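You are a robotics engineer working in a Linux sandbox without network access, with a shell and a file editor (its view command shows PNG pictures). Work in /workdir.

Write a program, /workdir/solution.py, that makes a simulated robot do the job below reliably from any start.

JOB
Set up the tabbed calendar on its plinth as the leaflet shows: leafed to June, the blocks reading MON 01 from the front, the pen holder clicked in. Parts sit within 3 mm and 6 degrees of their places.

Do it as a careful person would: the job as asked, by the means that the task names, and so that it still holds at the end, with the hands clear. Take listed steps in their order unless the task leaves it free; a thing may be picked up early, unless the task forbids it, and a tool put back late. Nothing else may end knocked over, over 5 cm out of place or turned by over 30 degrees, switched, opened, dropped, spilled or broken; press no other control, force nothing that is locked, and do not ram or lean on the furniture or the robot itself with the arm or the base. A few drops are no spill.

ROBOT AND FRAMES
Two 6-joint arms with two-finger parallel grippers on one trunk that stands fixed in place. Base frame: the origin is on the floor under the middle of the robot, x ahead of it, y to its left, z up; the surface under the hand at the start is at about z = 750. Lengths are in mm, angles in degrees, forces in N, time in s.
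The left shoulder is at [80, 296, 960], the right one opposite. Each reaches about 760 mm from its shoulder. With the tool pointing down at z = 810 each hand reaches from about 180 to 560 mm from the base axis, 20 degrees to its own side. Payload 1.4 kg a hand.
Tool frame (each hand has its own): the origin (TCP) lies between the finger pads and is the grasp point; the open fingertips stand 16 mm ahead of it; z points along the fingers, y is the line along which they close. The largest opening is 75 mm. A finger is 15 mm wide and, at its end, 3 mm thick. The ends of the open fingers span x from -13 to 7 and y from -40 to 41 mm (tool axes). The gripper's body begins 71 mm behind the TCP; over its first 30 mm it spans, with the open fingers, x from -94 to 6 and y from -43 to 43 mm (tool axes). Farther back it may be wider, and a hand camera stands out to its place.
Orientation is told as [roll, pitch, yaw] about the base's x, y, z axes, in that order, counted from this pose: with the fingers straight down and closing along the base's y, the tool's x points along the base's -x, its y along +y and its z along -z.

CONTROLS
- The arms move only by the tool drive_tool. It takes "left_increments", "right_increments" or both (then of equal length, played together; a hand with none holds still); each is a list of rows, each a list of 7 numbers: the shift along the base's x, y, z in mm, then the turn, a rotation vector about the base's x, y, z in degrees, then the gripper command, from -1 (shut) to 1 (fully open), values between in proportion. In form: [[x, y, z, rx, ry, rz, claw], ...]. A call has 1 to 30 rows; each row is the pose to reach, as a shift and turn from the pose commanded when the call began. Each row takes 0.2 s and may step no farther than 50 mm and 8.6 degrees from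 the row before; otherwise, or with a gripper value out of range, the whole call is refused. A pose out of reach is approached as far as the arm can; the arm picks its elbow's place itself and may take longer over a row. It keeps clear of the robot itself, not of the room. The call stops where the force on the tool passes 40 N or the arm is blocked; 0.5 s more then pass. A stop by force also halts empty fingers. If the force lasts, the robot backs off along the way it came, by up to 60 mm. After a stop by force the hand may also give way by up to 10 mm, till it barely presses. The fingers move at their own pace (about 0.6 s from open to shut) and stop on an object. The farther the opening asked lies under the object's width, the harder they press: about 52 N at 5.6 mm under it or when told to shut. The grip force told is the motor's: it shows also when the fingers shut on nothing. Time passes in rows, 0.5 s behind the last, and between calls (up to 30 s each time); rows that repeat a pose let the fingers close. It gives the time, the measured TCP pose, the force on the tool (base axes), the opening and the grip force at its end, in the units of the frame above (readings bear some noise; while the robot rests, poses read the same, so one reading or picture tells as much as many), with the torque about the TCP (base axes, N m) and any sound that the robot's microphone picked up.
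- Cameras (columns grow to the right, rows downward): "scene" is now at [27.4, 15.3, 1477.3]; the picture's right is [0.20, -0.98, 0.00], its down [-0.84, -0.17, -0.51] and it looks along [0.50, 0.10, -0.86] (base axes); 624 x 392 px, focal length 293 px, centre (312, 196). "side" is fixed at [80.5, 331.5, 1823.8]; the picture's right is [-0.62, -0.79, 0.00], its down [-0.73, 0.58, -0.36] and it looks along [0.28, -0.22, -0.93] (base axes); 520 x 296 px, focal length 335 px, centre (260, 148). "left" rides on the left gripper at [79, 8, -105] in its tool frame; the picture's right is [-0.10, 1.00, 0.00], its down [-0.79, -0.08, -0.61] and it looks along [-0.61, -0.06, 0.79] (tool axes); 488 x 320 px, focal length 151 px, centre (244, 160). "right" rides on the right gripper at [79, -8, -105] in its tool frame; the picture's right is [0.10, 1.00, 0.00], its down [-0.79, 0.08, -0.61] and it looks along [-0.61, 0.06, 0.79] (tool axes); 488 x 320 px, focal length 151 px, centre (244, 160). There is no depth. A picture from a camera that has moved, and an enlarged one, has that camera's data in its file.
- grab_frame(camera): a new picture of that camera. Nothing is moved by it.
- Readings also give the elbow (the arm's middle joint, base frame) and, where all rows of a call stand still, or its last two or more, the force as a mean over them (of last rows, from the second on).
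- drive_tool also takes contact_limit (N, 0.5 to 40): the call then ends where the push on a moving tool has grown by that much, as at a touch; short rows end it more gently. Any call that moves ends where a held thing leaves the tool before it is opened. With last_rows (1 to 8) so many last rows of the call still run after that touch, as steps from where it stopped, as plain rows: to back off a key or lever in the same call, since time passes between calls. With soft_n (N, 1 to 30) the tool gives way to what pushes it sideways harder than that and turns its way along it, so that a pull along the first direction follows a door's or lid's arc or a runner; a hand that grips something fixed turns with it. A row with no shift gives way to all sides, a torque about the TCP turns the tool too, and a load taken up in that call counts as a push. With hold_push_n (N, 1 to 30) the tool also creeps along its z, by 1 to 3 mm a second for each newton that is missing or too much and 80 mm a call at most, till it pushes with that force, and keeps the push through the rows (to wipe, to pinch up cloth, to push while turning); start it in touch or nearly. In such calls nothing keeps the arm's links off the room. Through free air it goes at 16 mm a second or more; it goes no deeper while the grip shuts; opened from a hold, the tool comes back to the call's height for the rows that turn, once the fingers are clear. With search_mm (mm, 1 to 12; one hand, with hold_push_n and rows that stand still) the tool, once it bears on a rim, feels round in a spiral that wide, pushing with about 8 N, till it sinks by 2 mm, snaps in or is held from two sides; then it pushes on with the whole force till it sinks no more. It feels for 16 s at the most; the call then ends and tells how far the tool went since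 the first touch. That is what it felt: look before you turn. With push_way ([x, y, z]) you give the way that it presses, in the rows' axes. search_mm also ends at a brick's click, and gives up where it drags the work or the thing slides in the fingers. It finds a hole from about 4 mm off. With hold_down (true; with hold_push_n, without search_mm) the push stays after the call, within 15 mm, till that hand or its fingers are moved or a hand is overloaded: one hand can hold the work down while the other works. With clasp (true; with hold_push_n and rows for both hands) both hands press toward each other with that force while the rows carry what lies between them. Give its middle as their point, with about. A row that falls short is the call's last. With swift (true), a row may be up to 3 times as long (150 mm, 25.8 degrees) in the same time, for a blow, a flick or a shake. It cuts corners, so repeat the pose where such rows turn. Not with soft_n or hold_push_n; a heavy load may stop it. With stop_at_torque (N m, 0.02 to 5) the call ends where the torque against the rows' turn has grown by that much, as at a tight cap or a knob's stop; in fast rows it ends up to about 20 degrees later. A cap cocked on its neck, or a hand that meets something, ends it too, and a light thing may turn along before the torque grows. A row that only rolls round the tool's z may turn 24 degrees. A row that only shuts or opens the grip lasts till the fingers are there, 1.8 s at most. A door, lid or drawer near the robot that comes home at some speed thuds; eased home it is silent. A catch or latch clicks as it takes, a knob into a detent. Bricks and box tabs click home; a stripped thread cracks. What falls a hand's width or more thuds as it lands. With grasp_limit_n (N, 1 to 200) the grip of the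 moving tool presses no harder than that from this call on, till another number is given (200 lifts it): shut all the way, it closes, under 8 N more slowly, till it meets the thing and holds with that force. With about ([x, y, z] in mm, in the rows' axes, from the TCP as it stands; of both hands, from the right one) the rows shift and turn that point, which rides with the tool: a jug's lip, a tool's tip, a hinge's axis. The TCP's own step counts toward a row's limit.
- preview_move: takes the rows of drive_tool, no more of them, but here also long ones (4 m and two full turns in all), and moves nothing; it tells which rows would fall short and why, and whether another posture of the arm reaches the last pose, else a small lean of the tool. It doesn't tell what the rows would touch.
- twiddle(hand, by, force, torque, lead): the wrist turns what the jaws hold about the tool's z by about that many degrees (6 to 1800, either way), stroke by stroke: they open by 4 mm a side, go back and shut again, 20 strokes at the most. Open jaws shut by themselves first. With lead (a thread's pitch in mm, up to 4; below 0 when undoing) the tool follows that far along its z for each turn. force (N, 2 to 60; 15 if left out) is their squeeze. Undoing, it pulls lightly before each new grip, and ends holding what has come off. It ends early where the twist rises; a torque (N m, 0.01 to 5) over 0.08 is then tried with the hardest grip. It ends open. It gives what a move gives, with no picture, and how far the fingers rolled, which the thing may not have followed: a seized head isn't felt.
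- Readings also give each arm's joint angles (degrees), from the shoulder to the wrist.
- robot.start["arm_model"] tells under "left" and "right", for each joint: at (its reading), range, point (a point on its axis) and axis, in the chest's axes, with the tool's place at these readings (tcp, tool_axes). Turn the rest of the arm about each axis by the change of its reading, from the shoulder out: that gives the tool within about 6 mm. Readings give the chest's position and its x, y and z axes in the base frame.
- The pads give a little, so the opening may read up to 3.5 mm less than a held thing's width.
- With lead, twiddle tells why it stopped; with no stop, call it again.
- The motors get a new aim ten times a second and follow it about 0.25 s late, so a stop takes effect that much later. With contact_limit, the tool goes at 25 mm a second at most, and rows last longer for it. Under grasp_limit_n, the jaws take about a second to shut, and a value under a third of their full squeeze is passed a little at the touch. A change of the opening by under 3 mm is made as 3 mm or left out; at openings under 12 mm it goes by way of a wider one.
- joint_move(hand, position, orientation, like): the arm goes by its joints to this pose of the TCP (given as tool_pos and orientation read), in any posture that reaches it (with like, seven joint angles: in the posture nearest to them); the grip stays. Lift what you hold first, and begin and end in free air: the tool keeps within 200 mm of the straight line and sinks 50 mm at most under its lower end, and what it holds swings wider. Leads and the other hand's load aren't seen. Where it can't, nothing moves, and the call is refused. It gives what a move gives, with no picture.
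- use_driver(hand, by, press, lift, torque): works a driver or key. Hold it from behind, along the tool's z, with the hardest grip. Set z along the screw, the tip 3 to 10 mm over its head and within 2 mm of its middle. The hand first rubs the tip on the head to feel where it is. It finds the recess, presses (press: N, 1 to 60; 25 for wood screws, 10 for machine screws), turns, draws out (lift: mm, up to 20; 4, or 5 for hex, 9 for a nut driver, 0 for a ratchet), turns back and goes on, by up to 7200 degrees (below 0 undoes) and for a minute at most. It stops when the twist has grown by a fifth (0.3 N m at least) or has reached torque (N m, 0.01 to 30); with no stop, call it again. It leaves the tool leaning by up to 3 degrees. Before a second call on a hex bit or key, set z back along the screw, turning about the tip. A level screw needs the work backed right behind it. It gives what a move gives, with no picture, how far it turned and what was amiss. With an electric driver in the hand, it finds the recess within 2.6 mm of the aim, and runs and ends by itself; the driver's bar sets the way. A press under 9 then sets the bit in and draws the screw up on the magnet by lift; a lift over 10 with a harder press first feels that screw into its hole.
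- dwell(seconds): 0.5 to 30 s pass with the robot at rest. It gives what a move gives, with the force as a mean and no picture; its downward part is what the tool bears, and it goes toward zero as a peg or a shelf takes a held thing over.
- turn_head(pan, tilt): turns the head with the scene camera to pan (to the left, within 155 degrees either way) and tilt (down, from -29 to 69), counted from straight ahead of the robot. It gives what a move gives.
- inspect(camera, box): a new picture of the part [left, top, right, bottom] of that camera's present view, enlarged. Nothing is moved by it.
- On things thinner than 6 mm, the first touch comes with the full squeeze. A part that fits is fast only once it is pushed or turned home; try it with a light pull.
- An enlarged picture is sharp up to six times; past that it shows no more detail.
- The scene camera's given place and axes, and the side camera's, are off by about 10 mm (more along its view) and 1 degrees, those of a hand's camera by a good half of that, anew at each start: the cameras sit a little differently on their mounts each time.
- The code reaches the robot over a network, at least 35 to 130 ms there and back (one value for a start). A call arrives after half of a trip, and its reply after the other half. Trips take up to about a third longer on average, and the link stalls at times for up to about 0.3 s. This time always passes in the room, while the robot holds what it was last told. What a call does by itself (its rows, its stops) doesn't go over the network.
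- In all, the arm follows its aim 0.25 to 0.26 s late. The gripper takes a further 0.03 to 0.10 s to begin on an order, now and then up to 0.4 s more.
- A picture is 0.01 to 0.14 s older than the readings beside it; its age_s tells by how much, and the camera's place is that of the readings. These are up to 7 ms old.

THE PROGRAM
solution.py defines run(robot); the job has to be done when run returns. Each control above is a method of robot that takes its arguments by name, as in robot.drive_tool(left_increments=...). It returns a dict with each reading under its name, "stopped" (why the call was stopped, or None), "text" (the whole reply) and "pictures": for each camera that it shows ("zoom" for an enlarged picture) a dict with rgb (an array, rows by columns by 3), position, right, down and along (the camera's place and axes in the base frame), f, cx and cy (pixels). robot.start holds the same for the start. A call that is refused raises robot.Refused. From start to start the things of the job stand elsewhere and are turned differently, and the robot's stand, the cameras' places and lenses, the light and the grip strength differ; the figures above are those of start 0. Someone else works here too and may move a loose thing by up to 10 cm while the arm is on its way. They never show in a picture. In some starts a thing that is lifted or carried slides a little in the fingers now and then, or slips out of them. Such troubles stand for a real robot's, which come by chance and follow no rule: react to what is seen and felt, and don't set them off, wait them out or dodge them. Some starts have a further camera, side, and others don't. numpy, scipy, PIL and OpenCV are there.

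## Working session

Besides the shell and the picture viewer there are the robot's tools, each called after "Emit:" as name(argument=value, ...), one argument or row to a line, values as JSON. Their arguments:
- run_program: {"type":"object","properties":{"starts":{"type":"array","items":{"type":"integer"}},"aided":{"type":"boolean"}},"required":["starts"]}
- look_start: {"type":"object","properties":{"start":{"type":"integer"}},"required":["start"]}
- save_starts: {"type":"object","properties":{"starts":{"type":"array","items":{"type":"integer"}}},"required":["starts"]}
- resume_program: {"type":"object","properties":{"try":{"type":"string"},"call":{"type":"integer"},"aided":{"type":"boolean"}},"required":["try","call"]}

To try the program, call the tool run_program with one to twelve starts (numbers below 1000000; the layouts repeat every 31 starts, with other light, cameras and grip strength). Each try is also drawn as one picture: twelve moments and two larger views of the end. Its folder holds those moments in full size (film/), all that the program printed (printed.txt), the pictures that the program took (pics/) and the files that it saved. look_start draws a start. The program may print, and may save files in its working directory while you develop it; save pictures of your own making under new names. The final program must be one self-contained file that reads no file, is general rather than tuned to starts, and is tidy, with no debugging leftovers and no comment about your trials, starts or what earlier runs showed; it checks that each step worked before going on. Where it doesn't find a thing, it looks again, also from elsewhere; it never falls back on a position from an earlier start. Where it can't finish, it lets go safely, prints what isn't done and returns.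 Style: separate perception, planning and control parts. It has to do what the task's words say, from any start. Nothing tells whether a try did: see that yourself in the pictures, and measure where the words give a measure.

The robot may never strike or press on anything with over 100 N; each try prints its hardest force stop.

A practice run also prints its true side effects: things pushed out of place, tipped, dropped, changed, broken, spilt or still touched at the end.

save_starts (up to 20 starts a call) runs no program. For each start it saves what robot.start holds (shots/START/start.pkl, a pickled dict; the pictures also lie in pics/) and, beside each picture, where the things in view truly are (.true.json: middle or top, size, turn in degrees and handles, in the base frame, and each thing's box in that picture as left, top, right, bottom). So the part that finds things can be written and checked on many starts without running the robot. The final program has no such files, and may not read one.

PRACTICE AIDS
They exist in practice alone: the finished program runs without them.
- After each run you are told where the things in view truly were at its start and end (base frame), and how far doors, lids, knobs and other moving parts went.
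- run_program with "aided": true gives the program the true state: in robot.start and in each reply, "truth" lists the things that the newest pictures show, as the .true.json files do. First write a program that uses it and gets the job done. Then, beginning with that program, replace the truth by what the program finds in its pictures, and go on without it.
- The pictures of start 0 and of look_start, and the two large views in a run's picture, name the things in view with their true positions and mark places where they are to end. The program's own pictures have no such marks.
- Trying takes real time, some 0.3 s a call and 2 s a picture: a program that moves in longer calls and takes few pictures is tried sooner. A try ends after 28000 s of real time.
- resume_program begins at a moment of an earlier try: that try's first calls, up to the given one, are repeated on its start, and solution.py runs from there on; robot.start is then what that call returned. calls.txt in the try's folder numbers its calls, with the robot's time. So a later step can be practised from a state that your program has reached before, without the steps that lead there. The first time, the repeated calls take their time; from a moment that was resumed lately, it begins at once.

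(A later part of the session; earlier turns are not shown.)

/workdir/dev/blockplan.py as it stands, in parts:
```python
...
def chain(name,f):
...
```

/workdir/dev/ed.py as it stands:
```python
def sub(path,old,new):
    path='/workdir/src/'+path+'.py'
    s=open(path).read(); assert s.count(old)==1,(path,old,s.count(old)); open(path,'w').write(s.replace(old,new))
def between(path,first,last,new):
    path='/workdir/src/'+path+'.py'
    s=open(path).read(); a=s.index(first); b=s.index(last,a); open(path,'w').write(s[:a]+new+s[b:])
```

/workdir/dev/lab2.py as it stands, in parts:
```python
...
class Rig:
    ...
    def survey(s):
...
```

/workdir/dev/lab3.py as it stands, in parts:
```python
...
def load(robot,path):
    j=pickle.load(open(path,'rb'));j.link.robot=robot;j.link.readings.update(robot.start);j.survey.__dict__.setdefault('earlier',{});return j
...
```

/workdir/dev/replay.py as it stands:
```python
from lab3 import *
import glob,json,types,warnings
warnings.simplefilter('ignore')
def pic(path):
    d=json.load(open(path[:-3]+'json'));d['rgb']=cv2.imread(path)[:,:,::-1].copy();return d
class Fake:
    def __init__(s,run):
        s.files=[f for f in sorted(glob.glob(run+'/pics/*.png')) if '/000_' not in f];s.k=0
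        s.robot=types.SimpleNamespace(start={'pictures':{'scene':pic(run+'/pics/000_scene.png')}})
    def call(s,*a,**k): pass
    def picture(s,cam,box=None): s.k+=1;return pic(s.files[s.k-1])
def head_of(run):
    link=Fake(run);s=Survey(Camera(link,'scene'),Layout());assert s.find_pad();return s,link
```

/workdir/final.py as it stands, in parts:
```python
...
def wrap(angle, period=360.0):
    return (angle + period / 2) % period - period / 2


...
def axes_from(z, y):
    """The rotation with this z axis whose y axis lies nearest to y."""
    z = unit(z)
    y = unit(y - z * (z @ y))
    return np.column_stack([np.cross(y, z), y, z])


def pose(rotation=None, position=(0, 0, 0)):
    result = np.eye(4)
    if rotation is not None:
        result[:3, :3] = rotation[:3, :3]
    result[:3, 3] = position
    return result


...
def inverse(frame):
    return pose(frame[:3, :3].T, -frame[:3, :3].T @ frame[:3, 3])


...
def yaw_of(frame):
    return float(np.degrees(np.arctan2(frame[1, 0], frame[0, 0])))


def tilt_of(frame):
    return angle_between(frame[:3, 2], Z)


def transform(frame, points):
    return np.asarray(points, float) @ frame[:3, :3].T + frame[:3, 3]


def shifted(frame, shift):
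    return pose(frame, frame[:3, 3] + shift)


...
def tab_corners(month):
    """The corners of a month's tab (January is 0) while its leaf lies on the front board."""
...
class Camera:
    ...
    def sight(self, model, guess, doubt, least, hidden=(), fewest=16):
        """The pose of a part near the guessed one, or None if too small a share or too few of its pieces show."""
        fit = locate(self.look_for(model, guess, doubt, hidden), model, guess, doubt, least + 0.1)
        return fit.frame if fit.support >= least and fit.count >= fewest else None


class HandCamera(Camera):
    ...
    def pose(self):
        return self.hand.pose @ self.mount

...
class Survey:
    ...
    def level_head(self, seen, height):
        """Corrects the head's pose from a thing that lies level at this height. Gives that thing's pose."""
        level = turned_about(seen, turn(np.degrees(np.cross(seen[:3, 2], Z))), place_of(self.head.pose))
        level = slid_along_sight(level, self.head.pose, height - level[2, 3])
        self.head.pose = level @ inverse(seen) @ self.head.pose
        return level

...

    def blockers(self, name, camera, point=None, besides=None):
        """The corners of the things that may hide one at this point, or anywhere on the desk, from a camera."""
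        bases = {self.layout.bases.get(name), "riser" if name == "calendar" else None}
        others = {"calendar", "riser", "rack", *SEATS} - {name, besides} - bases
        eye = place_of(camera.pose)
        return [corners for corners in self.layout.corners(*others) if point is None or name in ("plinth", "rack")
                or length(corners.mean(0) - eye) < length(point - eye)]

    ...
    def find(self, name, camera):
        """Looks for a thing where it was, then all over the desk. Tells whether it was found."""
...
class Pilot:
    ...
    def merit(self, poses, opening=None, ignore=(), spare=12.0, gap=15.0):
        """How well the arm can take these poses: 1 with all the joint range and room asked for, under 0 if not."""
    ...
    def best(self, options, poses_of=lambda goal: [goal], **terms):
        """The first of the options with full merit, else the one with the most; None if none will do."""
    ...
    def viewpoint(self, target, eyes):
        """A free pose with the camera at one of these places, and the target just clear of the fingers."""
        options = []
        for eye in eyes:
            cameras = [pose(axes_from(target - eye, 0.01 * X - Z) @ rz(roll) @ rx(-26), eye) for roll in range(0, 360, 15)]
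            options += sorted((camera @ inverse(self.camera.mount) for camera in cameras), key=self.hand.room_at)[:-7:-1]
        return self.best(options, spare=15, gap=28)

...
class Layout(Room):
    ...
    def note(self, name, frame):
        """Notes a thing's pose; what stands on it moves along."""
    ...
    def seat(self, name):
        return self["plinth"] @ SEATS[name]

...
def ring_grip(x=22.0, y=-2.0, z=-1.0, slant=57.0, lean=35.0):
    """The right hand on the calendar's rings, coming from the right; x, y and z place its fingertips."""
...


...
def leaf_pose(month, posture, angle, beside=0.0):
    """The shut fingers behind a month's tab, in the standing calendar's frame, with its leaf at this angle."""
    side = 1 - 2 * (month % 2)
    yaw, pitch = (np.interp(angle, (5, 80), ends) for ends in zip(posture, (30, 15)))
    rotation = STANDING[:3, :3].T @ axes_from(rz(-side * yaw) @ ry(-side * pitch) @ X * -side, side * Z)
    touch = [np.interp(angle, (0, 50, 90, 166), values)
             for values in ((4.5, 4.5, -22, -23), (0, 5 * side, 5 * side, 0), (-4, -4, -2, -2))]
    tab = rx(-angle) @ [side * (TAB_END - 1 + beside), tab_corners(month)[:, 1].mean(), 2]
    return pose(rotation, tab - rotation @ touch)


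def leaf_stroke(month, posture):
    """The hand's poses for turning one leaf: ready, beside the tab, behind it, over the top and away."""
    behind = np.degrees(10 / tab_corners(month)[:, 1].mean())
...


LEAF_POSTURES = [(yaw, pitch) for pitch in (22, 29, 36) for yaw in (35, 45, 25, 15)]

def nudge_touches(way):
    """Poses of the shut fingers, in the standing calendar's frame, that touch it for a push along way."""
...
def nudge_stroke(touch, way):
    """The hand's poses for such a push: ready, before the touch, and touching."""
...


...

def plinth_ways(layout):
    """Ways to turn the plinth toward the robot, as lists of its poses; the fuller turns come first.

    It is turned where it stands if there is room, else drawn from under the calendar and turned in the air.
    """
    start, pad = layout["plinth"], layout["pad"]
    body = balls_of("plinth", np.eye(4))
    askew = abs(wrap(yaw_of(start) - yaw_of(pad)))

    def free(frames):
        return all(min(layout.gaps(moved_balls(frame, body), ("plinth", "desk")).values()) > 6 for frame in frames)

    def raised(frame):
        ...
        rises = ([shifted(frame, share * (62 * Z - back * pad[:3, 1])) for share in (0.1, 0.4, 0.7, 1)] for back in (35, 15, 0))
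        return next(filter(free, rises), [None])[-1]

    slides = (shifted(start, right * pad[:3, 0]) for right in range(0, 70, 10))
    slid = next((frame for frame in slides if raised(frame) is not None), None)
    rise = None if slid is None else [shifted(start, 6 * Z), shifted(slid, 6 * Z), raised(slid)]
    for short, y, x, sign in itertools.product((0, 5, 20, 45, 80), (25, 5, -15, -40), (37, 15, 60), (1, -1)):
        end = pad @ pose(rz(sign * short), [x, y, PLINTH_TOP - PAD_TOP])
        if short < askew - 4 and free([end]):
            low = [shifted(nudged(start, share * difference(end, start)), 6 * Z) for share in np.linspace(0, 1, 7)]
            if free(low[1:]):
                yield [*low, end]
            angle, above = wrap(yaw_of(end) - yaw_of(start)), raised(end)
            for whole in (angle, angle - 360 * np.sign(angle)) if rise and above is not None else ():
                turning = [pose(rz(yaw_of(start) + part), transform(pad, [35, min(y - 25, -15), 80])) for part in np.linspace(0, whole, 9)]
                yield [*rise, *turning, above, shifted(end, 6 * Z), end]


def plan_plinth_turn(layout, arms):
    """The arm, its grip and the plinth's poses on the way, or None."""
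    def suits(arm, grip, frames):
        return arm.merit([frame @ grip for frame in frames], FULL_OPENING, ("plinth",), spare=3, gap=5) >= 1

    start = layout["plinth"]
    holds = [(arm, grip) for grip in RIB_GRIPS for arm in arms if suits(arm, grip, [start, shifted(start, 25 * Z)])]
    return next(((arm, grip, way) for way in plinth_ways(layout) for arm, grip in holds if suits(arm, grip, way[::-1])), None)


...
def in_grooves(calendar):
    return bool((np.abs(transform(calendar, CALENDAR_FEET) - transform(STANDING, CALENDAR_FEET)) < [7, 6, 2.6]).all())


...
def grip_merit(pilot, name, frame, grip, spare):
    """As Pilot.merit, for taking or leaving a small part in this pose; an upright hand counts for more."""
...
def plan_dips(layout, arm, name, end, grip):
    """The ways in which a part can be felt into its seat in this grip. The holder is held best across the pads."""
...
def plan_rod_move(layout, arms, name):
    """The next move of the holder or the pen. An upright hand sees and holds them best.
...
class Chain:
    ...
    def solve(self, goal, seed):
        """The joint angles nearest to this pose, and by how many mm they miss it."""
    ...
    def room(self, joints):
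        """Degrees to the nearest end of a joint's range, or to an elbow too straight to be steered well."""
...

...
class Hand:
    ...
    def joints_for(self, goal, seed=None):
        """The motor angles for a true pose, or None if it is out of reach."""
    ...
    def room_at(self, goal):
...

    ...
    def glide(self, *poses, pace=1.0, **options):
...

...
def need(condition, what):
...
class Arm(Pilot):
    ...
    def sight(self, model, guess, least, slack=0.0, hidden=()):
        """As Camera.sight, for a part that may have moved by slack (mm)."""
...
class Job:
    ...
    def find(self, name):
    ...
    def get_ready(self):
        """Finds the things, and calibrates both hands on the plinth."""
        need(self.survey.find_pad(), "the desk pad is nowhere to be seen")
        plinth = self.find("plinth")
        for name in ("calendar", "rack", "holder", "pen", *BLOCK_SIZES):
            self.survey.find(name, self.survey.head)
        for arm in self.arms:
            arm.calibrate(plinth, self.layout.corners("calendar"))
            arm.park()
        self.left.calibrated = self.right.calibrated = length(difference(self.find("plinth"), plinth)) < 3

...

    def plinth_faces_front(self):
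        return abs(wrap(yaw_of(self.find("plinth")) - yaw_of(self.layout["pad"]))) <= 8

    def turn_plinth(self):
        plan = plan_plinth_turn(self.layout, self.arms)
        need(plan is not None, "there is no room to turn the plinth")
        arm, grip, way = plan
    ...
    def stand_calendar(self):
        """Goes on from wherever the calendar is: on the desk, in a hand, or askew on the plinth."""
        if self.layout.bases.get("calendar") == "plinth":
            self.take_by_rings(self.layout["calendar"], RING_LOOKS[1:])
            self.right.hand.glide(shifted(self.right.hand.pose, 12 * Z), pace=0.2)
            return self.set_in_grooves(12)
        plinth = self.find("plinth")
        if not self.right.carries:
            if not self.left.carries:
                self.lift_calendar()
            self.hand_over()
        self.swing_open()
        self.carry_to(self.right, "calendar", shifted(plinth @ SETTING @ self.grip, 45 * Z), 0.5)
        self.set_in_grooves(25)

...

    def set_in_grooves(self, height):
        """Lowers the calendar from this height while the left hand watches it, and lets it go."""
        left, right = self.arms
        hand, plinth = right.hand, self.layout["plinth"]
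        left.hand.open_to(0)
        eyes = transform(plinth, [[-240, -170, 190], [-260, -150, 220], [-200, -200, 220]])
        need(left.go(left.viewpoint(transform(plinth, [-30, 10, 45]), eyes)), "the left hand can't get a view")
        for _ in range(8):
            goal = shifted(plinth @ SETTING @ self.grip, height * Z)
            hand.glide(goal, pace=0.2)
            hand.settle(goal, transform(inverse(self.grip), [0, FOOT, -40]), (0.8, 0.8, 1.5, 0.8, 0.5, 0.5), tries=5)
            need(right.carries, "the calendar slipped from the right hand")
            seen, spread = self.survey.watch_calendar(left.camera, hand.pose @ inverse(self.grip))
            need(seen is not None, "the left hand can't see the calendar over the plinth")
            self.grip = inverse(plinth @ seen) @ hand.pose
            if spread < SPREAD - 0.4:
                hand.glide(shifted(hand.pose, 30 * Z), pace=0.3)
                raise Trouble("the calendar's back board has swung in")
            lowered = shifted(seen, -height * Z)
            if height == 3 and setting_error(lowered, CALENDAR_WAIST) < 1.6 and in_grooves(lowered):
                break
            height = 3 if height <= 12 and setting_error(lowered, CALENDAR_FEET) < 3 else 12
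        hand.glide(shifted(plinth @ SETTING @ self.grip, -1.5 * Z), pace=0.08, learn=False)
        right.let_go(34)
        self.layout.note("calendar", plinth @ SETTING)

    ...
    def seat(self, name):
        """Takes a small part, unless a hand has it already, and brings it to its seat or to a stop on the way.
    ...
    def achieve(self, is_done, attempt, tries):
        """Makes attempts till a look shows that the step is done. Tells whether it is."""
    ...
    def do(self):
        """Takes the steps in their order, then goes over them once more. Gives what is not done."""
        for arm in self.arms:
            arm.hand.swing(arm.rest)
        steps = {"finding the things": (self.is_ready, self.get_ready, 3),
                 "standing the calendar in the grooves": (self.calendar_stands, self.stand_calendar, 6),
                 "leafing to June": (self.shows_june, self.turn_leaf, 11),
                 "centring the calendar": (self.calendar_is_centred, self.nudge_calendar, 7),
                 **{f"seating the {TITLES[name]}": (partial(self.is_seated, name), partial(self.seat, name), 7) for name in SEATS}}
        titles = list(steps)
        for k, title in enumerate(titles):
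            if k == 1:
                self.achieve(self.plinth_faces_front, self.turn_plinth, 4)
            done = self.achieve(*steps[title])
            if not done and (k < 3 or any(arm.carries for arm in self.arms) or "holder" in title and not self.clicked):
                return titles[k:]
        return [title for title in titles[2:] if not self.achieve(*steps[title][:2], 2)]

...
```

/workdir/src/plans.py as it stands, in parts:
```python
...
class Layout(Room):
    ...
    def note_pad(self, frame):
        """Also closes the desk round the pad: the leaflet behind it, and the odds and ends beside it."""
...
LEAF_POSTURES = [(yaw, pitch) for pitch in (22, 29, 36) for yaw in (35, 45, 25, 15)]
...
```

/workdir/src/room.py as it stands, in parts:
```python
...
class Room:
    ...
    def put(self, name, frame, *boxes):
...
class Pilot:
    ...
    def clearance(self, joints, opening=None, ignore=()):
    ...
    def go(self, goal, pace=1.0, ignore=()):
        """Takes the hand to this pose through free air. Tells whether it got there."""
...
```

```bash
cd /workdir && cat > /tmp/e.py <<'E'
from ed import *
sub('survey','''    def blockers(self, name''','''    def level_on_plinth(self):
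        """Corrects the head's pose once more: the plinth's many edges tell more than the pad's outline."""
        seen = self.head.sight(EDGES["plinth"], self.layout["plinth"], (6, 6, 6, 0.7, 0.7, 2), 0.65)
        if seen is not None and tilt_of(seen) < 1:
            self.layout.note("plinth", self.level_head(seen, PLINTH_TOP))

    def blockers(self, name''')
sub('job','''        plinth = self.find("plinth")
        for name in ("calendar", "rack", "holder", "pen", *BLOCK_SIZES):''','''        self.find("plinth")
        self.survey.level_on_plinth()
        plinth = self.layout["plinth"]
        for name in ("calendar", "rack", "holder", "pen", *BLOCK_SIZES):''')
sub('plans','''    return bool((np.abs(transform(calendar, CALENDAR_FEET) - transform(STANDING, CALENDAR_FEET)) < [7, 6, 2.6]).all())''',
'''    misses = transform(calendar, CALENDAR_FEET) - transform(STANDING, CALENDAR_FEET)
    return bool(((misses > [-7, -6, -5]) & (misses < [7, 6, 2.8])).all())''')
sub('job','''            self.right.hand.glide(shifted(self.right.hand.pose, 12 * Z), pace=0.2)
            return self.set_in_grooves(12)''','''            return self.set_in_grooves()''')
sub('job','self.set_in_grooves(25)','self.set_in_grooves()')
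sub('job','''    def set_in_grooves(self, height):
        """Lowers the calendar from this height while the left hand watches it, and lets it go."""
        left, right = self.arms
        hand, plinth = right.hand, self.layout["plinth"]''','''    def set_in_grooves(self):
        """Lowers the calendar step by step while the left hand watches it, and lets it go."""
        left, right = self.arms
        hand, plinth, height = right.hand, self.layout["plinth"], 25''')
E
./py /tmp/e.py; sed -n '/^class Pilot/,/    def go/p' src/room.py; cat > /tmp/t.py <<'E'
from replay import *
f=sorted(glob.glob('/workdir/runs/075_start29/state_*.pkl'),key=lambda f:int(f.split('_')[-1][:-4]))[-1]
j=pickle.load(open(f,'rb'));a=j.left;h=a.hand;cal=j.layout['calendar'];print(h.chain.low,h.chain.high)
for p in LEAF_POSTURES:
    out=[];q=None
    for k,at in enumerate(leaf_stroke(1,p)):
        q=h.joints_for(cal@at,q)
        out.append((-99,-99) if q is None else (h.chain.room(q),a.clearance(q,0,('calendar',))))
    out=np.array(out);k=out[:,0].argmin();print(p,out.min(0),out.argmin(0),h.chain.solve(cal@leaf_stroke(1,p)[k],h.chain.rest))
E
./py /tmp/t.py
```

```text
class Pilot:
    """Plans one arm's moves so that it, and what it holds, keep clear of the room and the other arm."""

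    def __init__(self, hand, camera, room):
        self.hand, self.camera, self.room = hand, camera, room
        self.other = None
        self.load = np.zeros((0, 4))
        self.chance = np.random.default_rng(0)

    def tool_balls(self, opening):
        eye = place_of(self.camera.mount)
        finger = FINGER_BALLS + [0, opening / 2, 0, 0]
        return np.r_[self.load, finger, finger * [1, -1, 1, 1], PALM_BALLS,
                     rod_balls([-15, 0, -125], eye, 9, 8), [[*eye, 19]] * 3]

    def arm_balls(self, joints):
        """The tool's pose, and balls that cover the arm down to its wrist."""
        tool, points, axes = self.hand.chain.links(joints + self.hand.offsets[:6])
        elbow, wrist, heel = points[2], points[3], transform(tool, [-44, 0, -166])
        outward = unit(points[4] - heel)
        balls = np.r_[rod_balls(points[1], elbow, 45, 5), rod_balls(elbow, wrist, 44, 7),
                      rod_balls(wrist, wrist + 70 * outward, 36, 3), rod_balls(heel, heel + 72 * outward, 34, 4)]
        shift = self.hand.offsets[6:]
        return shifted(tool, shift), balls + [*shift, 0]

    def gaps(self, joints, opening=None, ignore=()):
        tool, arm = self.arm_balls(joints)
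        fingers = self.tool_balls(self.hand.opening if opening is None else opening)
        balls = np.r_[moved_balls(tool, fingers), arm[5:]]
        gaps = self.room.gaps(balls, ignore)
        gaps.update(TRUNK.gaps(moved_balls(self.hand.chain.forward(joints) @ inverse(tool), balls)))
        gaps["upper arm"] = gap_between(arm[:5], balls[:len(fingers)]) - 8
        if "other arm" not in ignore:
            gaps["other arm"] = gap_between(self.other.balls(), balls[::-3]) - 10
        return gaps

    def balls(self):
        """A rough cover of the whole arm as it stands."""
        tool, arm = self.arm_balls(self.hand.joints)
        return np.r_[arm, moved_balls(tool, self.tool_balls(self.hand.opening)[::-4])]

    def clearance(self, joints, opening=None, ignore=()):
        return min(self.gaps(joints, opening, ignore).values())

    def merit(self, poses, opening=None, ignore=(), spare=12.0, gap=15.0):
        """How well the arm can take these poses: 1 with all the joint range and room asked for, under 0 if not."""
        joints, worst = None, 1.0
        for goal in poses:
            joints = self.hand.joints_for(goal, joints)
            if joints is None:
                return -9.0
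            worst = min(worst, (self.hand.chain.room(joints) - 3) / spare,
                        (self.clearance(joints, opening, ignore) - 2) / gap)
            if worst < 0:
                break
        return worst

    def best(self, options, poses_of=lambda goal: [goal], **terms):
        """The first of the options with full merit, else the one with the most; None if none will do."""
        chosen, most = None, 0.0
        for option in options:
            merit = self.merit(poses_of(option), **terms)
            if merit > most:
                chosen, most = option, merit
            if most >= 1:
                break
        return chosen

    def viewpoint(self, target, eyes):
        """A free pose with the camera at one of these places, and the target just clear of the fingers."""
        options = []
        for eye in eyes:
            cameras = [pose(axes_from(target - eye, 0.01 * X - Z) @ rz(roll) @ rx(-26), eye) for roll in range(0, 360, 15)]
            options += sorted((camera @ inverse(self.camera.mount) for camera in cameras), key=self.hand.room_at)[:-7:-1]
        return self.best(options, spare=15, gap=28)

    def stretch_is_clear(self, start, end, needs, ignore):
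        """Whether a straight joint move keeps a gap that grows from what is needed at its ends."""
        count = int(np.abs(end - start).max() / 3) + 2
        for share in sorted(np.linspace(0, 1, count + 1)[1:-1], key=lambda each: abs(each - 0.5)):
            need = min(needs[0] + 2 * share * count, needs[1] + 2 * (1 - share) * count, 22)
            if self.clearance(start + (end - start) * share, ignore=ignore) < need:
                return False
        return True

    def route(self, goal, ignore=()):
        """Joint angles to pass through on a free way to this pose, or None."""
        start = self.hand.joints
        end = self.hand.joints_for(goal, start)
        if end is None:
            return None
        first, last = (min(self.clearance(joints, ignore=ignore), 22) - 4 for joints in (start, end))
        if self.stretch_is_clear(start, end, (first, last), ignore):
            return [end]
        for stops in self.detours(start, end):
            knots, needs = [start, *stops, end], [first] + [22] * len(stops) + [last]
            if all(self.clearance(stop, ignore=ignore) > 22 for stop in stops) \
                    and all(self.stretch_is_clear(*knots[k:k + 2], needs[k:k + 2], ignore) for k in range(len(stops) + 1)):
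                return knots[1:]
        return None

    def detours(self, start, end):
        """Lists of stops between two postures, the shorter ways first."""
        chain = self.hand.chain
        for size in np.linspace(0.2, 1.2, 11):
            for count in (1, 2) * 12:
                stops = []
                for share in [self.chance.uniform(0.1, 1)] if count == 1 else [0.1, self.chance.uniform(0.85, 1)]:
                    joints = start + (end - start) * share
                    tool = chain.forward(joints)
                    away = size * (self.chance.normal([-50, 0, 140], 60) - 60 * tool[:3, 2])
                    stops.append(chain.within_range(chain.solve(shifted(tool, away), joints)[0], 6))
                yield stops

    def go(self, goal, pace=1.0, ignore=()):
[-148.  -88.    2.  -88.    2. -118.] [173. 118. 175.  88. 178. 118.]
(35, 22) [-99. -99.] [27 27] (array([-23.7,  61.7,  27. ,  72.4,  16. ,  20.2]), 15.835186224695446)
(45, 22) [-99. -99.] [27 27] (array([-23.7,  61.7,  27. ,  72.4,  16. ,  20.2]), 15.835186224695446)
(25, 22) [-99. -99.] [27 27] (array([-23.7,  61.7,  27. ,  72.4,  16. ,  20.2]), 15.835186224695446)
(15, 22) [-99. -99.] [0 0] (array([-34.2,  82.8,  27.2,  88. ,  27. , -38.5]), 107.8811381552517)
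(35, 29) [-99. -99.] [27 27] (array([-23.7,  61.7,  27. ,  72.4,  16. ,  20.2]), 15.835186224695446)
(45, 29) [-99. -99.] [27 27] (array([-23.7,  61.7,  27. ,  72.4,  16. ,  20.2]), 15.835186224695446)
(25, 29) [-99. -99.] [27 27] (array([-23.7,  61.7,  27. ,  72.4,  16. ,  20.2]), 15.835186224695446)
(15, 29) [-99. -99.] [0 0] (array([-33.5,  82.4,  26.9,  88. ,  31.2, -34.5]), 61.78876075971205)
(35, 36) [-99. -99.] [27 27] (array([-23.7,  61.7,  27. ,  72.4,  16. ,  20.2]), 15.835186224695446)
(45, 36) [-99. -99.] [27 27] (array([-23.7,  61.7,  27. ,  72.4,  16. ,  20.2]), 15.835186224695446)
(25, 36) [-99. -99.] [27 27] (array([-23.7,  61.7,  27. ,  72.4,  16. ,  20.2]), 15.835186224695446)
(15, 36) [-99. -99.] [1 1] (array([-26.4,  93.9,   2. ,  88. ,  38.6, -20.8]), 16.074934885541875)
```

```bash
cd /workdir && cp $(ls runs/075_start29/state_*.pkl | sort -t_ -k3 -n | tail -1) dev/state29.pkl && cat > dev/cover.py <<'E'
from replay import *
def scene(px,py,yaw=0,seed=0,dx=0,dy=0):
    j=pickle.load(open('/workdir/dev/state29.pkl','rb'));L=j.layout;rng=np.random.default_rng(seed)
    old=L['pad'];new=pose(rz(-90),[px-28-dx,py+38-dy,PAD_TOP]);M=new@inverse(old)
    riser=[(M@f,h) for f,h in L.groups['riser']]
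    L.note_pad(new)
    for n in('rack','weekday','white','red'): L.note(n,M@L[n])
    L.put('riser',riser[0][0],(-riser[0][1],riser[0][1]))
    L.note('plinth',pose(rz(-90+yaw),[px,py,PLINTH_TOP]))
    for a in j.arms: a.hand.offsets=rng.normal(0,[.8,.5,.5,2.5,2,2.5,8,8,3])
    return j
E
cat > /tmp/t.py <<'E'
from cover import *
import plans
def leaf_pose(month, posture, angle, beside=0.0):
    side = 1 - 2 * (month % 2)
    yaw, pitch = (np.interp(angle, (5, 80), ends) for ends in zip(*posture))
    rotation = STANDING[:3, :3].T @ axes_from(rz(-side * yaw) @ ry(-side * pitch) @ X * -side, side * Z)
    touch = [np.interp(angle, (0, 50, 90, 166), values)
             for values in ((4.5, 4.5, -22, -23), (0, 5 * side, 5 * side, 0), (-4, -4, -2, -2))]
    tab = rx(-angle) @ [side * (TAB_END - 1 + beside), tab_corners(month)[:, 1].mean(), 2]
    return pose(rotation, tab - rotation @ touch)
plans.leaf_pose=leaf_pose
tops=[(30,15),(42,15),(54,15),(42,5),(18,15),(30,28),(18,28)]
print(tops)
for month in(1,0):
  for px in(370,410,470,520,550):
    row=[]
    for py in(-160,-90,0,90,150,210,260):
        j=scene(px,py,seed=abs(px+py));a=j.left if month%2 else j.right;cal=j.layout['calendar']
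        kw=dict(opening=0, ignore=("calendar",), spare=8, gap=9)
        t=[a.merit([cal@x for x in leaf_stroke(month,((35,22),top))[12:]],**kw) for top in tops]
        top=tops[int(np.argmax(t))]
        m=max(a.merit([cal@x for x in leaf_stroke(month,(p,top))[:13]],**kw) for p in LEAF_POSTURES)
        f=lambda v:'.' if v<=0 else str(min(9,int(v*10)))
        row.append(''.join(map(f,t))+'/'+f(m))
    print(month,px,'  '.join(row))
E
time ./py /tmp/t.py
```

```text
[(30, 15), (42, 15), (54, 15), (42, 5), (18, 15), (30, 28), (18, 28)]
1 370 999.999/9  5...999/9  ....999/9  .3...00/5  2.2..7./9  .0...../6  ..9..../8
1 410 9994999/9  974.999/9  8...999/9  99.2391/9  9991.9./9  .99..../9  .59..../9
1 470 9999999/9  9990999/9  9997999/9  9999.9./9  9997.5./9  .99..../9  .59..../9
1 520 999999./9  999999./9  999999./9  9999.../9  .999.../9  .990.../9  .29..../9
1 550 9999.../9  9999.../9  9999.../9  .999.../9  .999.../9  .996.../9  ..9..../9
0 370 0..0.5./5  9...899/9  ....699/9  ....999/.  9992999/.  9989999/6  9999999/9
0 410 9958.9./9  95..799/9  91..999/9  999.999/9  9993999/9  9995999/9  9999999/9
0 470 9999.9./9  9969999/9  998.999/9  9994999/9  9994999/9  999999./9  999999./9
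0 520 9999.9./9  999939./9  999999./9  999999./9  999993./9  99994../9  9999.../9
0 550 9999.../9  9999.../9  999999./9  999882./9  9999.../9  .499.../9  ..99.../9
real	0m36.973s
user	0m37.035s
sys	0m0.117s
```

```bash
cd /workdir && cat > /tmp/e.py <<'E'
from ed import *
sub('plans','for ends in zip(posture, (30, 15)))','for ends in zip(*posture))')
sub('plans','''LEAF_POSTURES = [(yaw, pitch) for pitch in (22, 29, 36) for yaw in (35, 45, 25, 15)]''',
'''# How far the fingers point back and down: at the tab, and over the top.
LEAF_POSTURES = [((yaw, pitch), (top, 15)) for top in (30, 41, 19, 52) for pitch in (22, 29, 36) for yaw in (35, 45, 25, 15)]''')
E
./py /tmp/e.py; cat > /tmp/t.py <<'E'
from cover import *
f=lambda v:'.' if v<=0 else str(min(9,int(v*10)))
g=lambda v:'.' if v is None else '+'
print('set view regrip | leaves | nudge X -X Y | weekday white red holder pen')
for px in(370,410,470,520,550):
    row=[]
    for py in(-160,-90,0,90,150,210,260):
        j=scene(px,py,seed=abs(px+py),dx=-40*(px<400)+30*(px>540),dy=np.clip(py-130,0,99)+np.clip(py+88,-99,0));l,r=j.arms;L=j.layout;cal=L['calendar'];P=L['plinth'];s=''
        s+=f(r.merit([shifted(P@SETTING@ring_grip(),h*Z) for h in(0,45)],11,('calendar',),spare=8))
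        s+=g(l.viewpoint(transform(P,[-30,10,45]),transform(P,[[-240,-170,190],[-260,-150,220],[-200,-200,220]])))
        s+=f(r.merit([cal@a for a in(RING_LOOKS[1],*RING_APPROACH)],50,spare=8))+'|'
        for m in range(5):
            a=l if m%2 else r
            s+=g(a.best(LEAF_POSTURES,lambda e:[cal@at for at in leaf_stroke(m,e)],opening=0,ignore=("calendar",),spare=8,gap=9))
        s+='|'
        for way in(X,-X,Y):
            s+=g(next((1 for a in j.arms if a.best(nudge_touches(way),lambda e:[cal@at for at in nudge_stroke(e,way)],opening=0,ignore=("calendar",),spare=10,gap=5) is not None),None))
        s+='|'
        for n in BLOCK_SIZES:
            ms=sorted(((grip_merit(a,n,L.seat(n),gr,LEAVING_SPARE),i,k) for i,a in enumerate(j.arms) for k,gr in enumerate(BLOCK_GRIPS)),reverse=True)
            s+=f(next((m for m,i,k in ms if m>0 and any(plan_dips(L,j.arms[i],n,SEATS[n],BLOCK_GRIPS[k]))),0));L.note(n,L.seat(n))
        for n in('holder','pen'):
            s+=g(plan_rod_move(L,j.arms[::-1],n));L.note(n,L.seat(n))
        row.append(s)
    print(px,' '.join(row),flush=True)
E
time ./py /tmp/t.py
```

```text
set view regrip | leaves | nudge X -X Y | weekday white red holder pen
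370 9+.|+++++|+++|998++ 9+5|+++++|+++|999++ 9+5|+++++|+++|999++ 9+5|.++++|+++|899++ 9+5|+++++|+++|789++ 9+5|+.+++|+++|668++ 9+5|+++++|+++|8.6++
410 9+.|+++++|+++|988++ 9+5|+++++|+++|999++ 9+5|+++++|+++|999++ 9+5|+++++|+++|889++ 9+5|+++++|+++|789++ 9+5|+++++|+++|668++ 9+5|+++++|+++|846++
470 9+2|+++++|+++|884++ 9+5|+++++|+++|898++ 9+5|+++++|+++|897++ 9+5|+++++|+++|889++ 9+5|+++++|+++|878++ 4+3|+++++|+++|846++ .+.|+++++|+++|846++
520 9+5|+++++|+++|854++ 9+5|+++++|+++|885++ 9+5|+++++|+++|876++ 9+5|+++++|+++|868++ 9+5|+++++|+++|856++ .+.|+++++|+++|846++ .+.|+++++|+++|844++
550 9+5|.+.+.|+.+|854.+ 9+5|.++++|+++|864++ 9+5|.++++|+++|866++ 9+5|.++++|+++|867++ .+.|.++++|+++|846++ .+.|+++++|+++|844++ .+.|+++++|.++|844++
real	6m5.831s
user	6m5.896s
sys	0m0.052s
```

```bash
cd /workdir && cat > /tmp/t.py <<'E'
from cover import *
for s in range(20):
    T={}
    for f in glob.glob(f'/workdir/shots/{s}/pics/*.true.json'):
        d=json.load(open(f));d=d if isinstance(d,list) else d.get('things',d.get('truth'))
        T.update({t['name']:t for t in d})
    p=T.get('calendar plinth');c=T.get('tabbed calendar')
    print(s,p and (p['centre'][:2],round(p['yaw'])),c and (c['centre'][:2],round(c['yaw'])),end=' | ')
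print()
for px,py in((500,207),(520,150),(520,180),(520,210),(550,150)):
  for seed in range(3):
    j=scene(px,py,seed=seed,dy=76);r=j.right;P=j.layout['plinth'];o=[]
    for kw in({},dict(slant=66),dict(x=40),dict(lean=25)):
        o.append([round(r.hand.room_at(shifted(P@SETTING@ring_grip(**kw),h*Z))) for h in(0,45)])
    print(px,py,o,r.hand.chain.solve(P@SETTING@ring_grip(),r.hand.chain.rest)[0])
E
time ./py /tmp/t.py
```

```text
0 ([469.0, 116.0], -90) ([438.0, 453.0], -90) | 1 ([446.0, 68.0], -94) ([426.0, 386.0], -90) | 2 ([470.0, -62.0], 98) ([426.0, 247.0], -90) | 3 ([510.0, 42.0], -90) ([480.0, 379.0], -90) | 4 ([464.0, -58.0], -89) ([427.0, 279.0], -89) | 5 ([462.0, 94.0], -90) ([431.0, 432.0], -90) | 6 ([505.0, 39.0], -90) ([473.0, 377.0], -90) | 7 ([459.0, 45.0], -90) ([428.0, 382.0], -90) | 8 ([455.0, -82.0], -90) ([423.0, 256.0], -90) | 9 ([459.0, 31.0], -90) ([425.0, 369.0], -90) | 10 ([466.0, 62.0], -90) ([433.0, 400.0], -90) | 11 ([466.0, 62.0], -90) ([433.0, 400.0], -90) | 12 ([409.0, 61.0], 80) ([377.0, 339.0], -91) | 13 ([416.0, -88.0], -90) ([383.0, 250.0], -90) | 14 ([512.0, 116.0], -90) ([482.0, 454.0], -90) | 15 ([443.0, -32.0], -108) ([426.0, 301.0], -90) | 16 ([427.0, 100.0], -89) ([383.0, 400.0], -90) | 17 ([459.0, -53.0], -91) ([430.0, 285.0], -91) | 18 ([466.0, -38.0], -90) ([433.0, 300.0], -90) | 19 ([516.0, -88.0], -90) ([483.0, 250.0], -90) | 
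500 207 [[7, -90], [24, 13], [18, 0], [-90, -90]] [ 41.1  60.5  40.9  24.7  59.8 -44.8]
500 207 [[18, 0], [31, 22], [26, 14], [-90, -90]] [ 41.1  60.5  40.9  24.7  59.8 -44.8]
500 207 [[16, -4], [30, 21], [25, 12], [-90, -90]] [ 41.1  60.5  40.9  24.7  59.8 -44.8]
520 150 [[22, 8], [33, 25], [29, 17], [-90, -90]] [ 35.2  53.4  53.5  21.3  55.1 -49. ]
520 150 [[30, 19], [39, 32], [35, 25], [9, -90]] [ 35.2  53.4  53.5  21.3  55.1 -49. ]
520 150 [[28, 17], [38, 30], [34, 24], [5, -90]] [ 35.2  53.4  53.5  21.3  55.1 -49. ]
520 180 [[7, -90], [23, 13], [17, -1], [-90, -90]] [ 37.7  60.1  41.2  25.9  57.1 -47.2]
520 180 [[18, 1], [30, 22], [26, 13], [-90, -90]] [ 37.7  60.1  41.2  25.9  57.1 -47.2]
520 180 [[16, -4], [29, 20], [24, 11], [-90, -90]] [ 37.7  60.1  41.2  25.9  57.1 -47.2]
520 210 [[-90, -90], [8, -90], [-6, -90], [-90, -90]] [ 40.1  74.3  13.8  37.8  59.1 -45.4]
520 210 [[-5, -90], [19, 6], [12, -90], [-90, -90]] [ 40.1  74.3  13.8  37.8  59.1 -45.4]
520 210 [[-90, -90], [17, 3], [10, -90], [-90, -90]] [ 40.1  74.3  13.8  37.8  59.1 -45.4]
550 150 [[-90, -90], [15, -2], [7, -90], [-90, -90]] [ 33.5  65.   31.4  32.7  53.7 -50.4]
550 150 [[10, -90], [24, 13], [18, 1], [-90, -90]] [ 33.5  65.   31.4  32.7  53.7 -50.4]
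550 150 [[7, -90], [22, 10], [16, -7], [-90, -90]] [ 33.5  65.   31.4  32.7  53.7 -50.4]
real	0m1.063s
user	0m1.157s
sys	0m0.060s
```

```bash
cd /workdir && cat > /tmp/e.py <<'E'
from ed import *
sub('plans','''def plinth_ways(layout):
    """Ways to turn the plinth toward the robot, as lists of its poses; the fuller turns come first.
''','''def can_set_on(arm, plinth):
    """Whether this arm has the reach to stand the calendar on a plinth in this pose."""
    return arm.hand.room_at(shifted(plinth @ SETTING @ ring_grip(), 45 * Z)) > 10


def plinth_ways(layout, setter):
    """Ways to turn the plinth toward the robot and bring it within the setter's reach, as lists of its poses.
''')
sub('plans','''    It is turned where it stands if there is room, else drawn from under the calendar and turned in the air.
''','''    The fuller turns come first. It is turned where it stands if there is room, else drawn from under the
    calendar and turned in the air.
''')
sub('plans','if short < askew - 4 and free([end]):','if short < max(askew - 4, 1) and can_set_on(setter, end) and free([end]):')
sub('plans','for way in plinth_ways(layout) for','for way in plinth_ways(layout, arms[1]) for')
sub('plans','def plan_plinth_turn','def plan_plinth_move')
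sub('job','''    def plinth_faces_front(self):
        return abs(wrap(yaw_of(self.find("plinth")) - yaw_of(self.layout["pad"]))) <= 8

    def turn_plinth(self):
        plan = plan_plinth_turn(self.layout, self.arms)
        need(plan is not None, "there is no room to turn the plinth")''','''    def plinth_is_handy(self):
        plinth = self.find("plinth")
        return abs(wrap(yaw_of(plinth) - yaw_of(self.layout["pad"]))) <= 8 and can_set_on(self.right, plinth)

    def move_plinth(self):
        plan = plan_plinth_move(self.layout, self.arms)
        need(plan is not None, "there is no room to move the plinth")''')
sub('job','self.achieve(self.plinth_faces_front, self.turn_plinth, 4)','self.achieve(self.plinth_is_handy, self.move_plinth, 4)')
E
./py /tmp/e.py; sed -i 's/plinth_faces_front/plinth_is_handy/' sm; ./rs
```

```text
(no output)
```

Emit:
run_program(
  starts=[29,24,21,60],
  aided=true,
)

```text
start 29: the program ran to its end; ended at 546 s after 440 calls; force stops 0; side effects: none; picture: runs/079_start29/film.png
truly, at the start (base frame, mm): calendar plinth middle [500.0, 207.0, 764.0], turned -92.0 degrees; date cube middle [400.0, -236.0, 770.0], turned 130.0 degrees; tabbed calendar middle [480.0, 469.0, 794.0], turned -89.0 degrees; weekday block middle [431.0, -138.0, 770.0], turned -165.0 degrees; date cube middle [667.0, -214.0, 768.0], turned 174.0 degrees; desk pen middle [592.0, -160.0, 827.0], turned -89.0 degrees; pen holder middle [592.0, -102.0, 807.0], turned -89.0 degrees; pen middle [450.0, -555.0, 755.0], turned 5.0 degrees; pen middle [490.0, -510.0, 755.0], turned -10.0 degrees; desk pad middle [488.0, 169.0, 752.0], turned -89.0 degrees; highlighter middle [470.0, -605.0, 759.0], turned -4.0 degrees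; back board middle [469.0, 469.0, 792.0], turned to -0.0 degrees (shut 0.0, open 28.0); tabbed january leaf middle [489.0, 467.0, 798.0], turned to -0.0 degrees (shut 0.0, open 329.0); tabbed march leaf middle [489.0, 467.0, 798.0], turned to -0.0 degrees (shut 0.0, open 329.0); pad of post slips middle [420.0, -750.0, 754.0], turned -86.0 degrees; tabbed may leaf middle [490.0, 467.0, 797.0], turned to -0.0 degrees (shut 0.0, open 329.0)
truly, at the end (base frame, mm): calendar plinth middle [512.0, 135.0, 764.0], turned -89.0 degrees; date cube middle [449.0, 157.0, 782.0], turned -89.0 degrees; tabbed calendar middle [522.0, 152.0, 855.0], turned -89.0 degrees; weekday block middle [447.0, 214.0, 782.0], turned -89.0 degrees; date cube middle [450.0, 116.0, 782.0], turned -89.0 degrees; desk pen middle [458.0, -1.0, 847.0], turned -75.0 degrees; pen holder middle [461.0, -1.0, 792.0], turned -89.0 degrees; pen middle [450.0, -555.0, 755.0], turned 5.0 degrees; memo block middle [509.0, 469.0, 773.0], turned -90.0 degrees; pen middle [490.0, -510.0, 755.0], turned -10.0 degrees; highlighter middle [470.0, -605.0, 759.0], turned -4.0 degrees; pad of post slips middle [420.0, -750.0, 754.0], turned -86.0 degrees; tabbed june leaf middle [522.0, 153.0, 865.0], turned to -0.0 degrees (shut 0.0, open 329.0); tabbed august leaf middle [523.0, 153.0, 865.0], turned to -0.0 degrees (shut 0.0, open 329.0); tabbed october leaf middle [523.0, 153.0, 865.0], turned to -0.0 degrees (shut 0.0, open 329.0)
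truly, parts that move: back board turns from 0 (shut) to 28 (open) degrees: -0 at the start, -0 to 28 on the way, 28 at the end; tabbed january leaf turns from 0 (shut) to 329 (open) degrees: -0 at the start, -0 to 329.6 on the way, 329.2 at the end; tabbed march leaf turns from 0 (shut) to 329 (open) degrees: -0 at the start, -0 to 329.3 on the way, 329.2 at the end; tabbed may leaf turns from 0 (shut) to 329 (open) degrees: -0 at the start, -0 to 329.3 on the way, 329.2 at the end; tabbed february leaf turns from 0 (shut) to 329 (open) degrees: -0 at the start, -0 to 329.3 on the way, 329.2 at the end; tabbed april leaf turns from 0 (shut) to 329 (open) degrees: -0 at the start, -0 to 329.3 on the way, 329.2 at the end; tabbed june leaf turns from 0 (shut) to 329 (open) degrees: -0 at the start, -0 to -0 on the way, -0 at the end; tabbed august leaf turns from 0 (shut) to 329 (open) degrees: -0 at the start, -0 to -0 on the way, -0 at the end
The calendar is set up.

start 24: the program ran to its end; ended at 527 s after 404 calls; force stops 0; side effects: none; picture: runs/079_start24/film.png
truly, at the start (base frame, mm): calendar plinth middle [516.0, -88.0, 764.0], turned -90.0 degrees; date cube middle [603.0, -457.0, 770.0], turned 69.0 degrees; tabbed calendar middle [483.0, 250.0, 794.0], turned -90.0 degrees; weekday block middle [418.0, -360.0, 770.0], turned -82.0 degrees; date cube middle [486.0, -486.0, 769.0], turned 159.0 degrees; desk pen middle [587.0, -380.0, 827.0], turned -90.0 degrees; pen holder middle [588.0, -322.0, 807.0], turned -90.0 degrees; desk pad middle [488.0, -50.0, 752.0], turned -90.0 degrees; back board middle [472.0, 250.0, 792.0], turned to -0.0 degrees (shut 0.0, open 28.0); tabbed january leaf middle [492.0, 248.0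, 798.0], turned to -0.0 degrees (shut 0.0, open 329.0); tabbed march leaf middle [493.0, 248.0, 798.0], turned to -0.0 degrees (shut 0.0, open 329.0); tabbed may leaf middle [493.0, 248.0, 797.0], turned to -0.0 degrees (shut 0.0, open 329.0); tabbed july leaf middle [493.0, 248.0, 797.0], turned to -0.0 degrees (shut 0.0, open 329.0); tabbed september leaf middle [494.0, 248.0, 796.0], turned to -0.0 degrees (shut 0.0, open 329.0); tabbed february leaf middle [492.0, 252.0, 798.0], turned to -0.0 degrees (shut 0.0, open 329.0); tabbed november leaf middle [494.0, 248.0, 796.0], turned to -0.0 degrees (shut 0.0, open 329.0)
truly, at the end (base frame, mm): calendar plinth middle [515.0, -88.0, 764.0], turned -90.0 degrees; date cube middle [452.0, -65.0, 782.0], turned -90.0 degrees; tabbed calendar middle [526.0, -70.0, 855.0], turned -91.0 degrees; weekday block middle [452.0, -8.0, 782.0], turned -90.0 degrees; date cube middle [452.0, -107.0, 782.0], turned -89.0 degrees; desk pen middle [462.0, -225.0, 846.0], turned -120.0 degrees; pen holder middle [462.0, -223.0, 791.0], turned -75.0 degrees; pen middle [490.0, -710.0, 755.0], turned -10.0 degrees; pen middle [450.0, -755.0, 755.0], turned 5.0 degrees; memo block middle [512.0, 250.0, 773.0], turned -91.0 degrees; drilled block middle [587.0, -351.0, 772.0], turned -90.0 degrees
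truly, parts that move: back board turns from 0 (shut) to 28 (open) degrees: -0 at the start, -0 to 28 on the way, 28 at the end; tabbed january leaf turns from 0 (shut) to 329 (open) degrees: -0 at the start, -0 to 329.8 on the way, 329.2 at the end; tabbed march leaf turns from 0 (shut) to 329 (open) degrees: -0 at the start, -0 to 329.4 on the way, 329.2 at the end; tabbed may leaf turns from 0 (shut) to 329 (open) degrees: -0 at the start, -0 to 329.2 on the way, 329.2 at the end; tabbed july leaf turns from 0 (shut) to 329 (open) degrees: -0 at the start, -0 to -0 on the way, -0 at the end; tabbed september leaf turns from 0 (shut) to 329 (open) degrees: -0 at the start, -0 to -0 on the way, -0 at the end; tabbed february leaf turns from 0 (shut) to 329 (open) degrees: -0 at the start, -0 to 329.8 on the way, 329.2 at the end; tabbed november leaf turns from 0 (shut) to 329 (open) degrees: -0 at the start, -0 to -0 on the way, -0 at the end
The calendar is set up.

start 21: the program ran to its end; ended at 617 s after 474 calls; force stops 0; side effects: none; picture: runs/079_start21/film.png
truly, at the start (base frame, mm): calendar plinth middle [460.0, 74.0, 764.0], turned -89.0 degrees; date cube middle [530.0, -330.0, 768.0], turned 34.0 degrees; tabbed calendar middle [424.0, 411.0, 794.0], turned -89.0 degrees; weekday block middle [364.0, -199.0, 770.0], turned -81.0 degrees; date cube middle [458.0, -189.0, 770.0], turned -9.0 degrees; desk pen middle [534.0, -218.0, 827.0], turned -89.0 degrees; pen holder middle [534.0, -160.0, 807.0], turned -89.0 degrees; pen middle [440.0, -560.0, 755.0], turned -10.0 degrees; pen middle [400.0, -605.0, 755.0], turned 5.0 degrees; desk pad middle [432.0, 111.0, 752.0], turned -89.0 degrees; highlighter middle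 [420.0, -655.0, 759.0], turned -4.0 degrees; back board middle [413.0, 411.0, 792.0], turned to -0.0 degrees (shut 0.0, open 28.0); tabbed january leaf middle [433.0, 409.0, 798.0], turned to -0.0 degrees (shut 0.0, open 329.0); tabbed march leaf middle [434.0, 409.0, 798.0], turned to -0.0 degrees (shut 0.0, open 329.0); tabbed may leaf middle [434.0, 409.0, 797.0], turned to -0.0 degrees (shut 0.0, open 329.0); tabbed july leaf middle [434.0, 409.0, 797.0], turned to -0.0 degrees (shut 0.0, open 329.0)
truly, at the end (base frame, mm): calendar plinth middle [460.0, 74.0, 764.0], turned -89.0 degrees; date cube middle [397.0, 95.0, 782.0], turned -89.0 degrees; tabbed calendar middle [470.0, 91.0, 855.0], turned -90.0 degrees; weekday block middle [397.0, 153.0, 782.0], turned -89.0 degrees; date cube middle [397.0, 55.0, 782.0], turned -90.0 degrees; desk pen middle [409.0, -62.0, 846.0], turned -91.0 degrees; pen holder middle [408.0, -61.0, 791.0], turned -54.0 degrees; memo block middle [454.0, 412.0, 773.0], turned -90.0 degrees; pen middle [400.0, -605.0, 755.0], turned 5.0 degrees; pen middle [440.0, -560.0, 755.0], turned -10.0 degrees; highlighter middle [420.0, -655.0, 759.0], turned -4.0 degrees; pad of post slips middle [370.0, -800.0, 754.0], turned -86.0 degrees
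truly, parts that move: back board turns from 0 (shut) to 28 (open) degrees: -0 at the start, -0 to 28 on the way, 28 at the end; tabbed january leaf turns from 0 (shut) to 329 (open) degrees: -0 at the start, -0 to 330.1 on the way, 329.2 at the end; tabbed march leaf turns from 0 (shut) to 329 (open) degrees: -0 at the start, -0 to 329.7 on the way, 329.2 at the end; tabbed may leaf turns from 0 (shut) to 329 (open) degrees: -0 at the start, -0 to 329.2 on the way, 329.2 at the end; tabbed july leaf turns from 0 (shut) to 329 (open) degrees: -0 at the start, -0 to -0 on the way, -0 at the end; tabbed february leaf turns from 0 (shut) to 329 (open) degrees: -0 at the start, -0 to 330.1 on the way, 329.2 at the end; tabbed april leaf turns from 0 (shut) to 329 (open) degrees: -0 at the start, -0 to 329.2 on the way, 329.2 at the end; tabbed june leaf turns from 0 (shut) to 329 (open) degrees: -0 at the start, -0 to -0 on the way, -0 at the end
Trouble: the pen holder did not sink into its hole.
The calendar is set up.

start 60: the program ran to its end; ended at 561 s after 454 calls; force stops 0; side effects: none; picture: runs/079_start60/film.png
truly, at the start (base frame, mm): calendar plinth middle [500.0, 207.0, 764.0], turned -92.0 degrees; date cube middle [400.0, -236.0, 770.0], turned 130.0 degrees; tabbed calendar middle [480.0, 469.0, 794.0], turned -89.0 degrees; weekday block middle [431.0, -138.0, 770.0], turned -165.0 degrees; date cube middle [667.0, -215.0, 768.0], turned 174.0 degrees; desk pen middle [592.0, -160.0, 827.0], turned -89.0 degrees; pen holder middle [592.0, -102.0, 807.0], turned -89.0 degrees; desk pad middle [488.0, 169.0, 752.0], turned -89.0 degrees; pen middle [450.0, -555.0, 755.0], turned 5.0 degrees; pen middle [490.0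, -510.0, 755.0], turned -10.0 degrees; highlighter middle [470.0, -605.0, 759.0], turned -4.0 degrees; back board middle [469.0, 469.0, 792.0], turned to -0.0 degrees (shut 0.0, open 28.0); tabbed january leaf middle [489.0, 467.0, 798.0], turned to -0.0 degrees (shut 0.0, open 329.0); tabbed march leaf middle [489.0, 467.0, 798.0], turned to -0.0 degrees (shut 0.0, open 329.0); tabbed may leaf middle [490.0, 467.0, 797.0], turned to -0.0 degrees (shut 0.0, open 329.0); tabbed july leaf middle [490.0, 467.0, 797.0], turned to -0.0 degrees (shut 0.0, open 329.0)
truly, at the end (base frame, mm): calendar plinth middle [514.0, 135.0, 764.0], turned -89.0 degrees; date cube middle [451.0, 156.0, 782.0], turned -89.0 degrees; tabbed calendar middle [526.0, 151.0, 855.0], turned -90.0 degrees; weekday block middle [451.0, 214.0, 782.0], turned -90.0 degrees; date cube middle [452.0, 116.0, 782.0], turned -89.0 degrees; desk pen middle [462.0, -3.0, 846.0], turned -74.0 degrees; pen holder middle [463.0, -1.0, 791.0], turned -89.0 degrees; pen middle [450.0, -555.0, 755.0], turned 5.0 degrees; memo block middle [510.0, 469.0, 773.0], turned -89.0 degrees; pen middle [490.0, -510.0, 755.0], turned -10.0 degrees; highlighter middle [470.0, -605.0, 759.0], turned -4.0 degrees; pad of post slips middle [420.0, -750.0, 754.0], turned -86.0 degrees
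truly, parts that move: back board turns from 0 (shut) to 28 (open) degrees: -0 at the start, -0 to 28 on the way, 27.7 at the end; tabbed january leaf turns from 0 (shut) to 329 (open) degrees: -0 at the start, -0 to 329.7 on the way, 329.5 at the end; tabbed march leaf turns from 0 (shut) to 329 (open) degrees: -0 at the start, -0 to 329.5 on the way, 329.5 at the end; tabbed may leaf turns from 0 (shut) to 329 (open) degrees: -0 at the start, -0 to 329.5 on the way, 329.5 at the end; tabbed july leaf turns from 0 (shut) to 329 (open) degrees: -0 at the start, -0 to -0 on the way, -0 at the end; tabbed february leaf turns from 0 (shut) to 329 (open) degrees: -0 at the start, -0 to 329.6 on the way, 329.5 at the end; tabbed april leaf turns from 0 (shut) to 329 (open) degrees: -0 at the start, -0 to 329.5 on the way, 329.5 at the end; tabbed june leaf turns from 0 (shut) to 329 (open) degrees: -0 at the start, -0 to -0 on the way, -0 at the end
Trouble: the calendar can't be pushed toward its place.
Trouble: the calendar can't be pushed toward its place.
Not done: centring the calendar.
```

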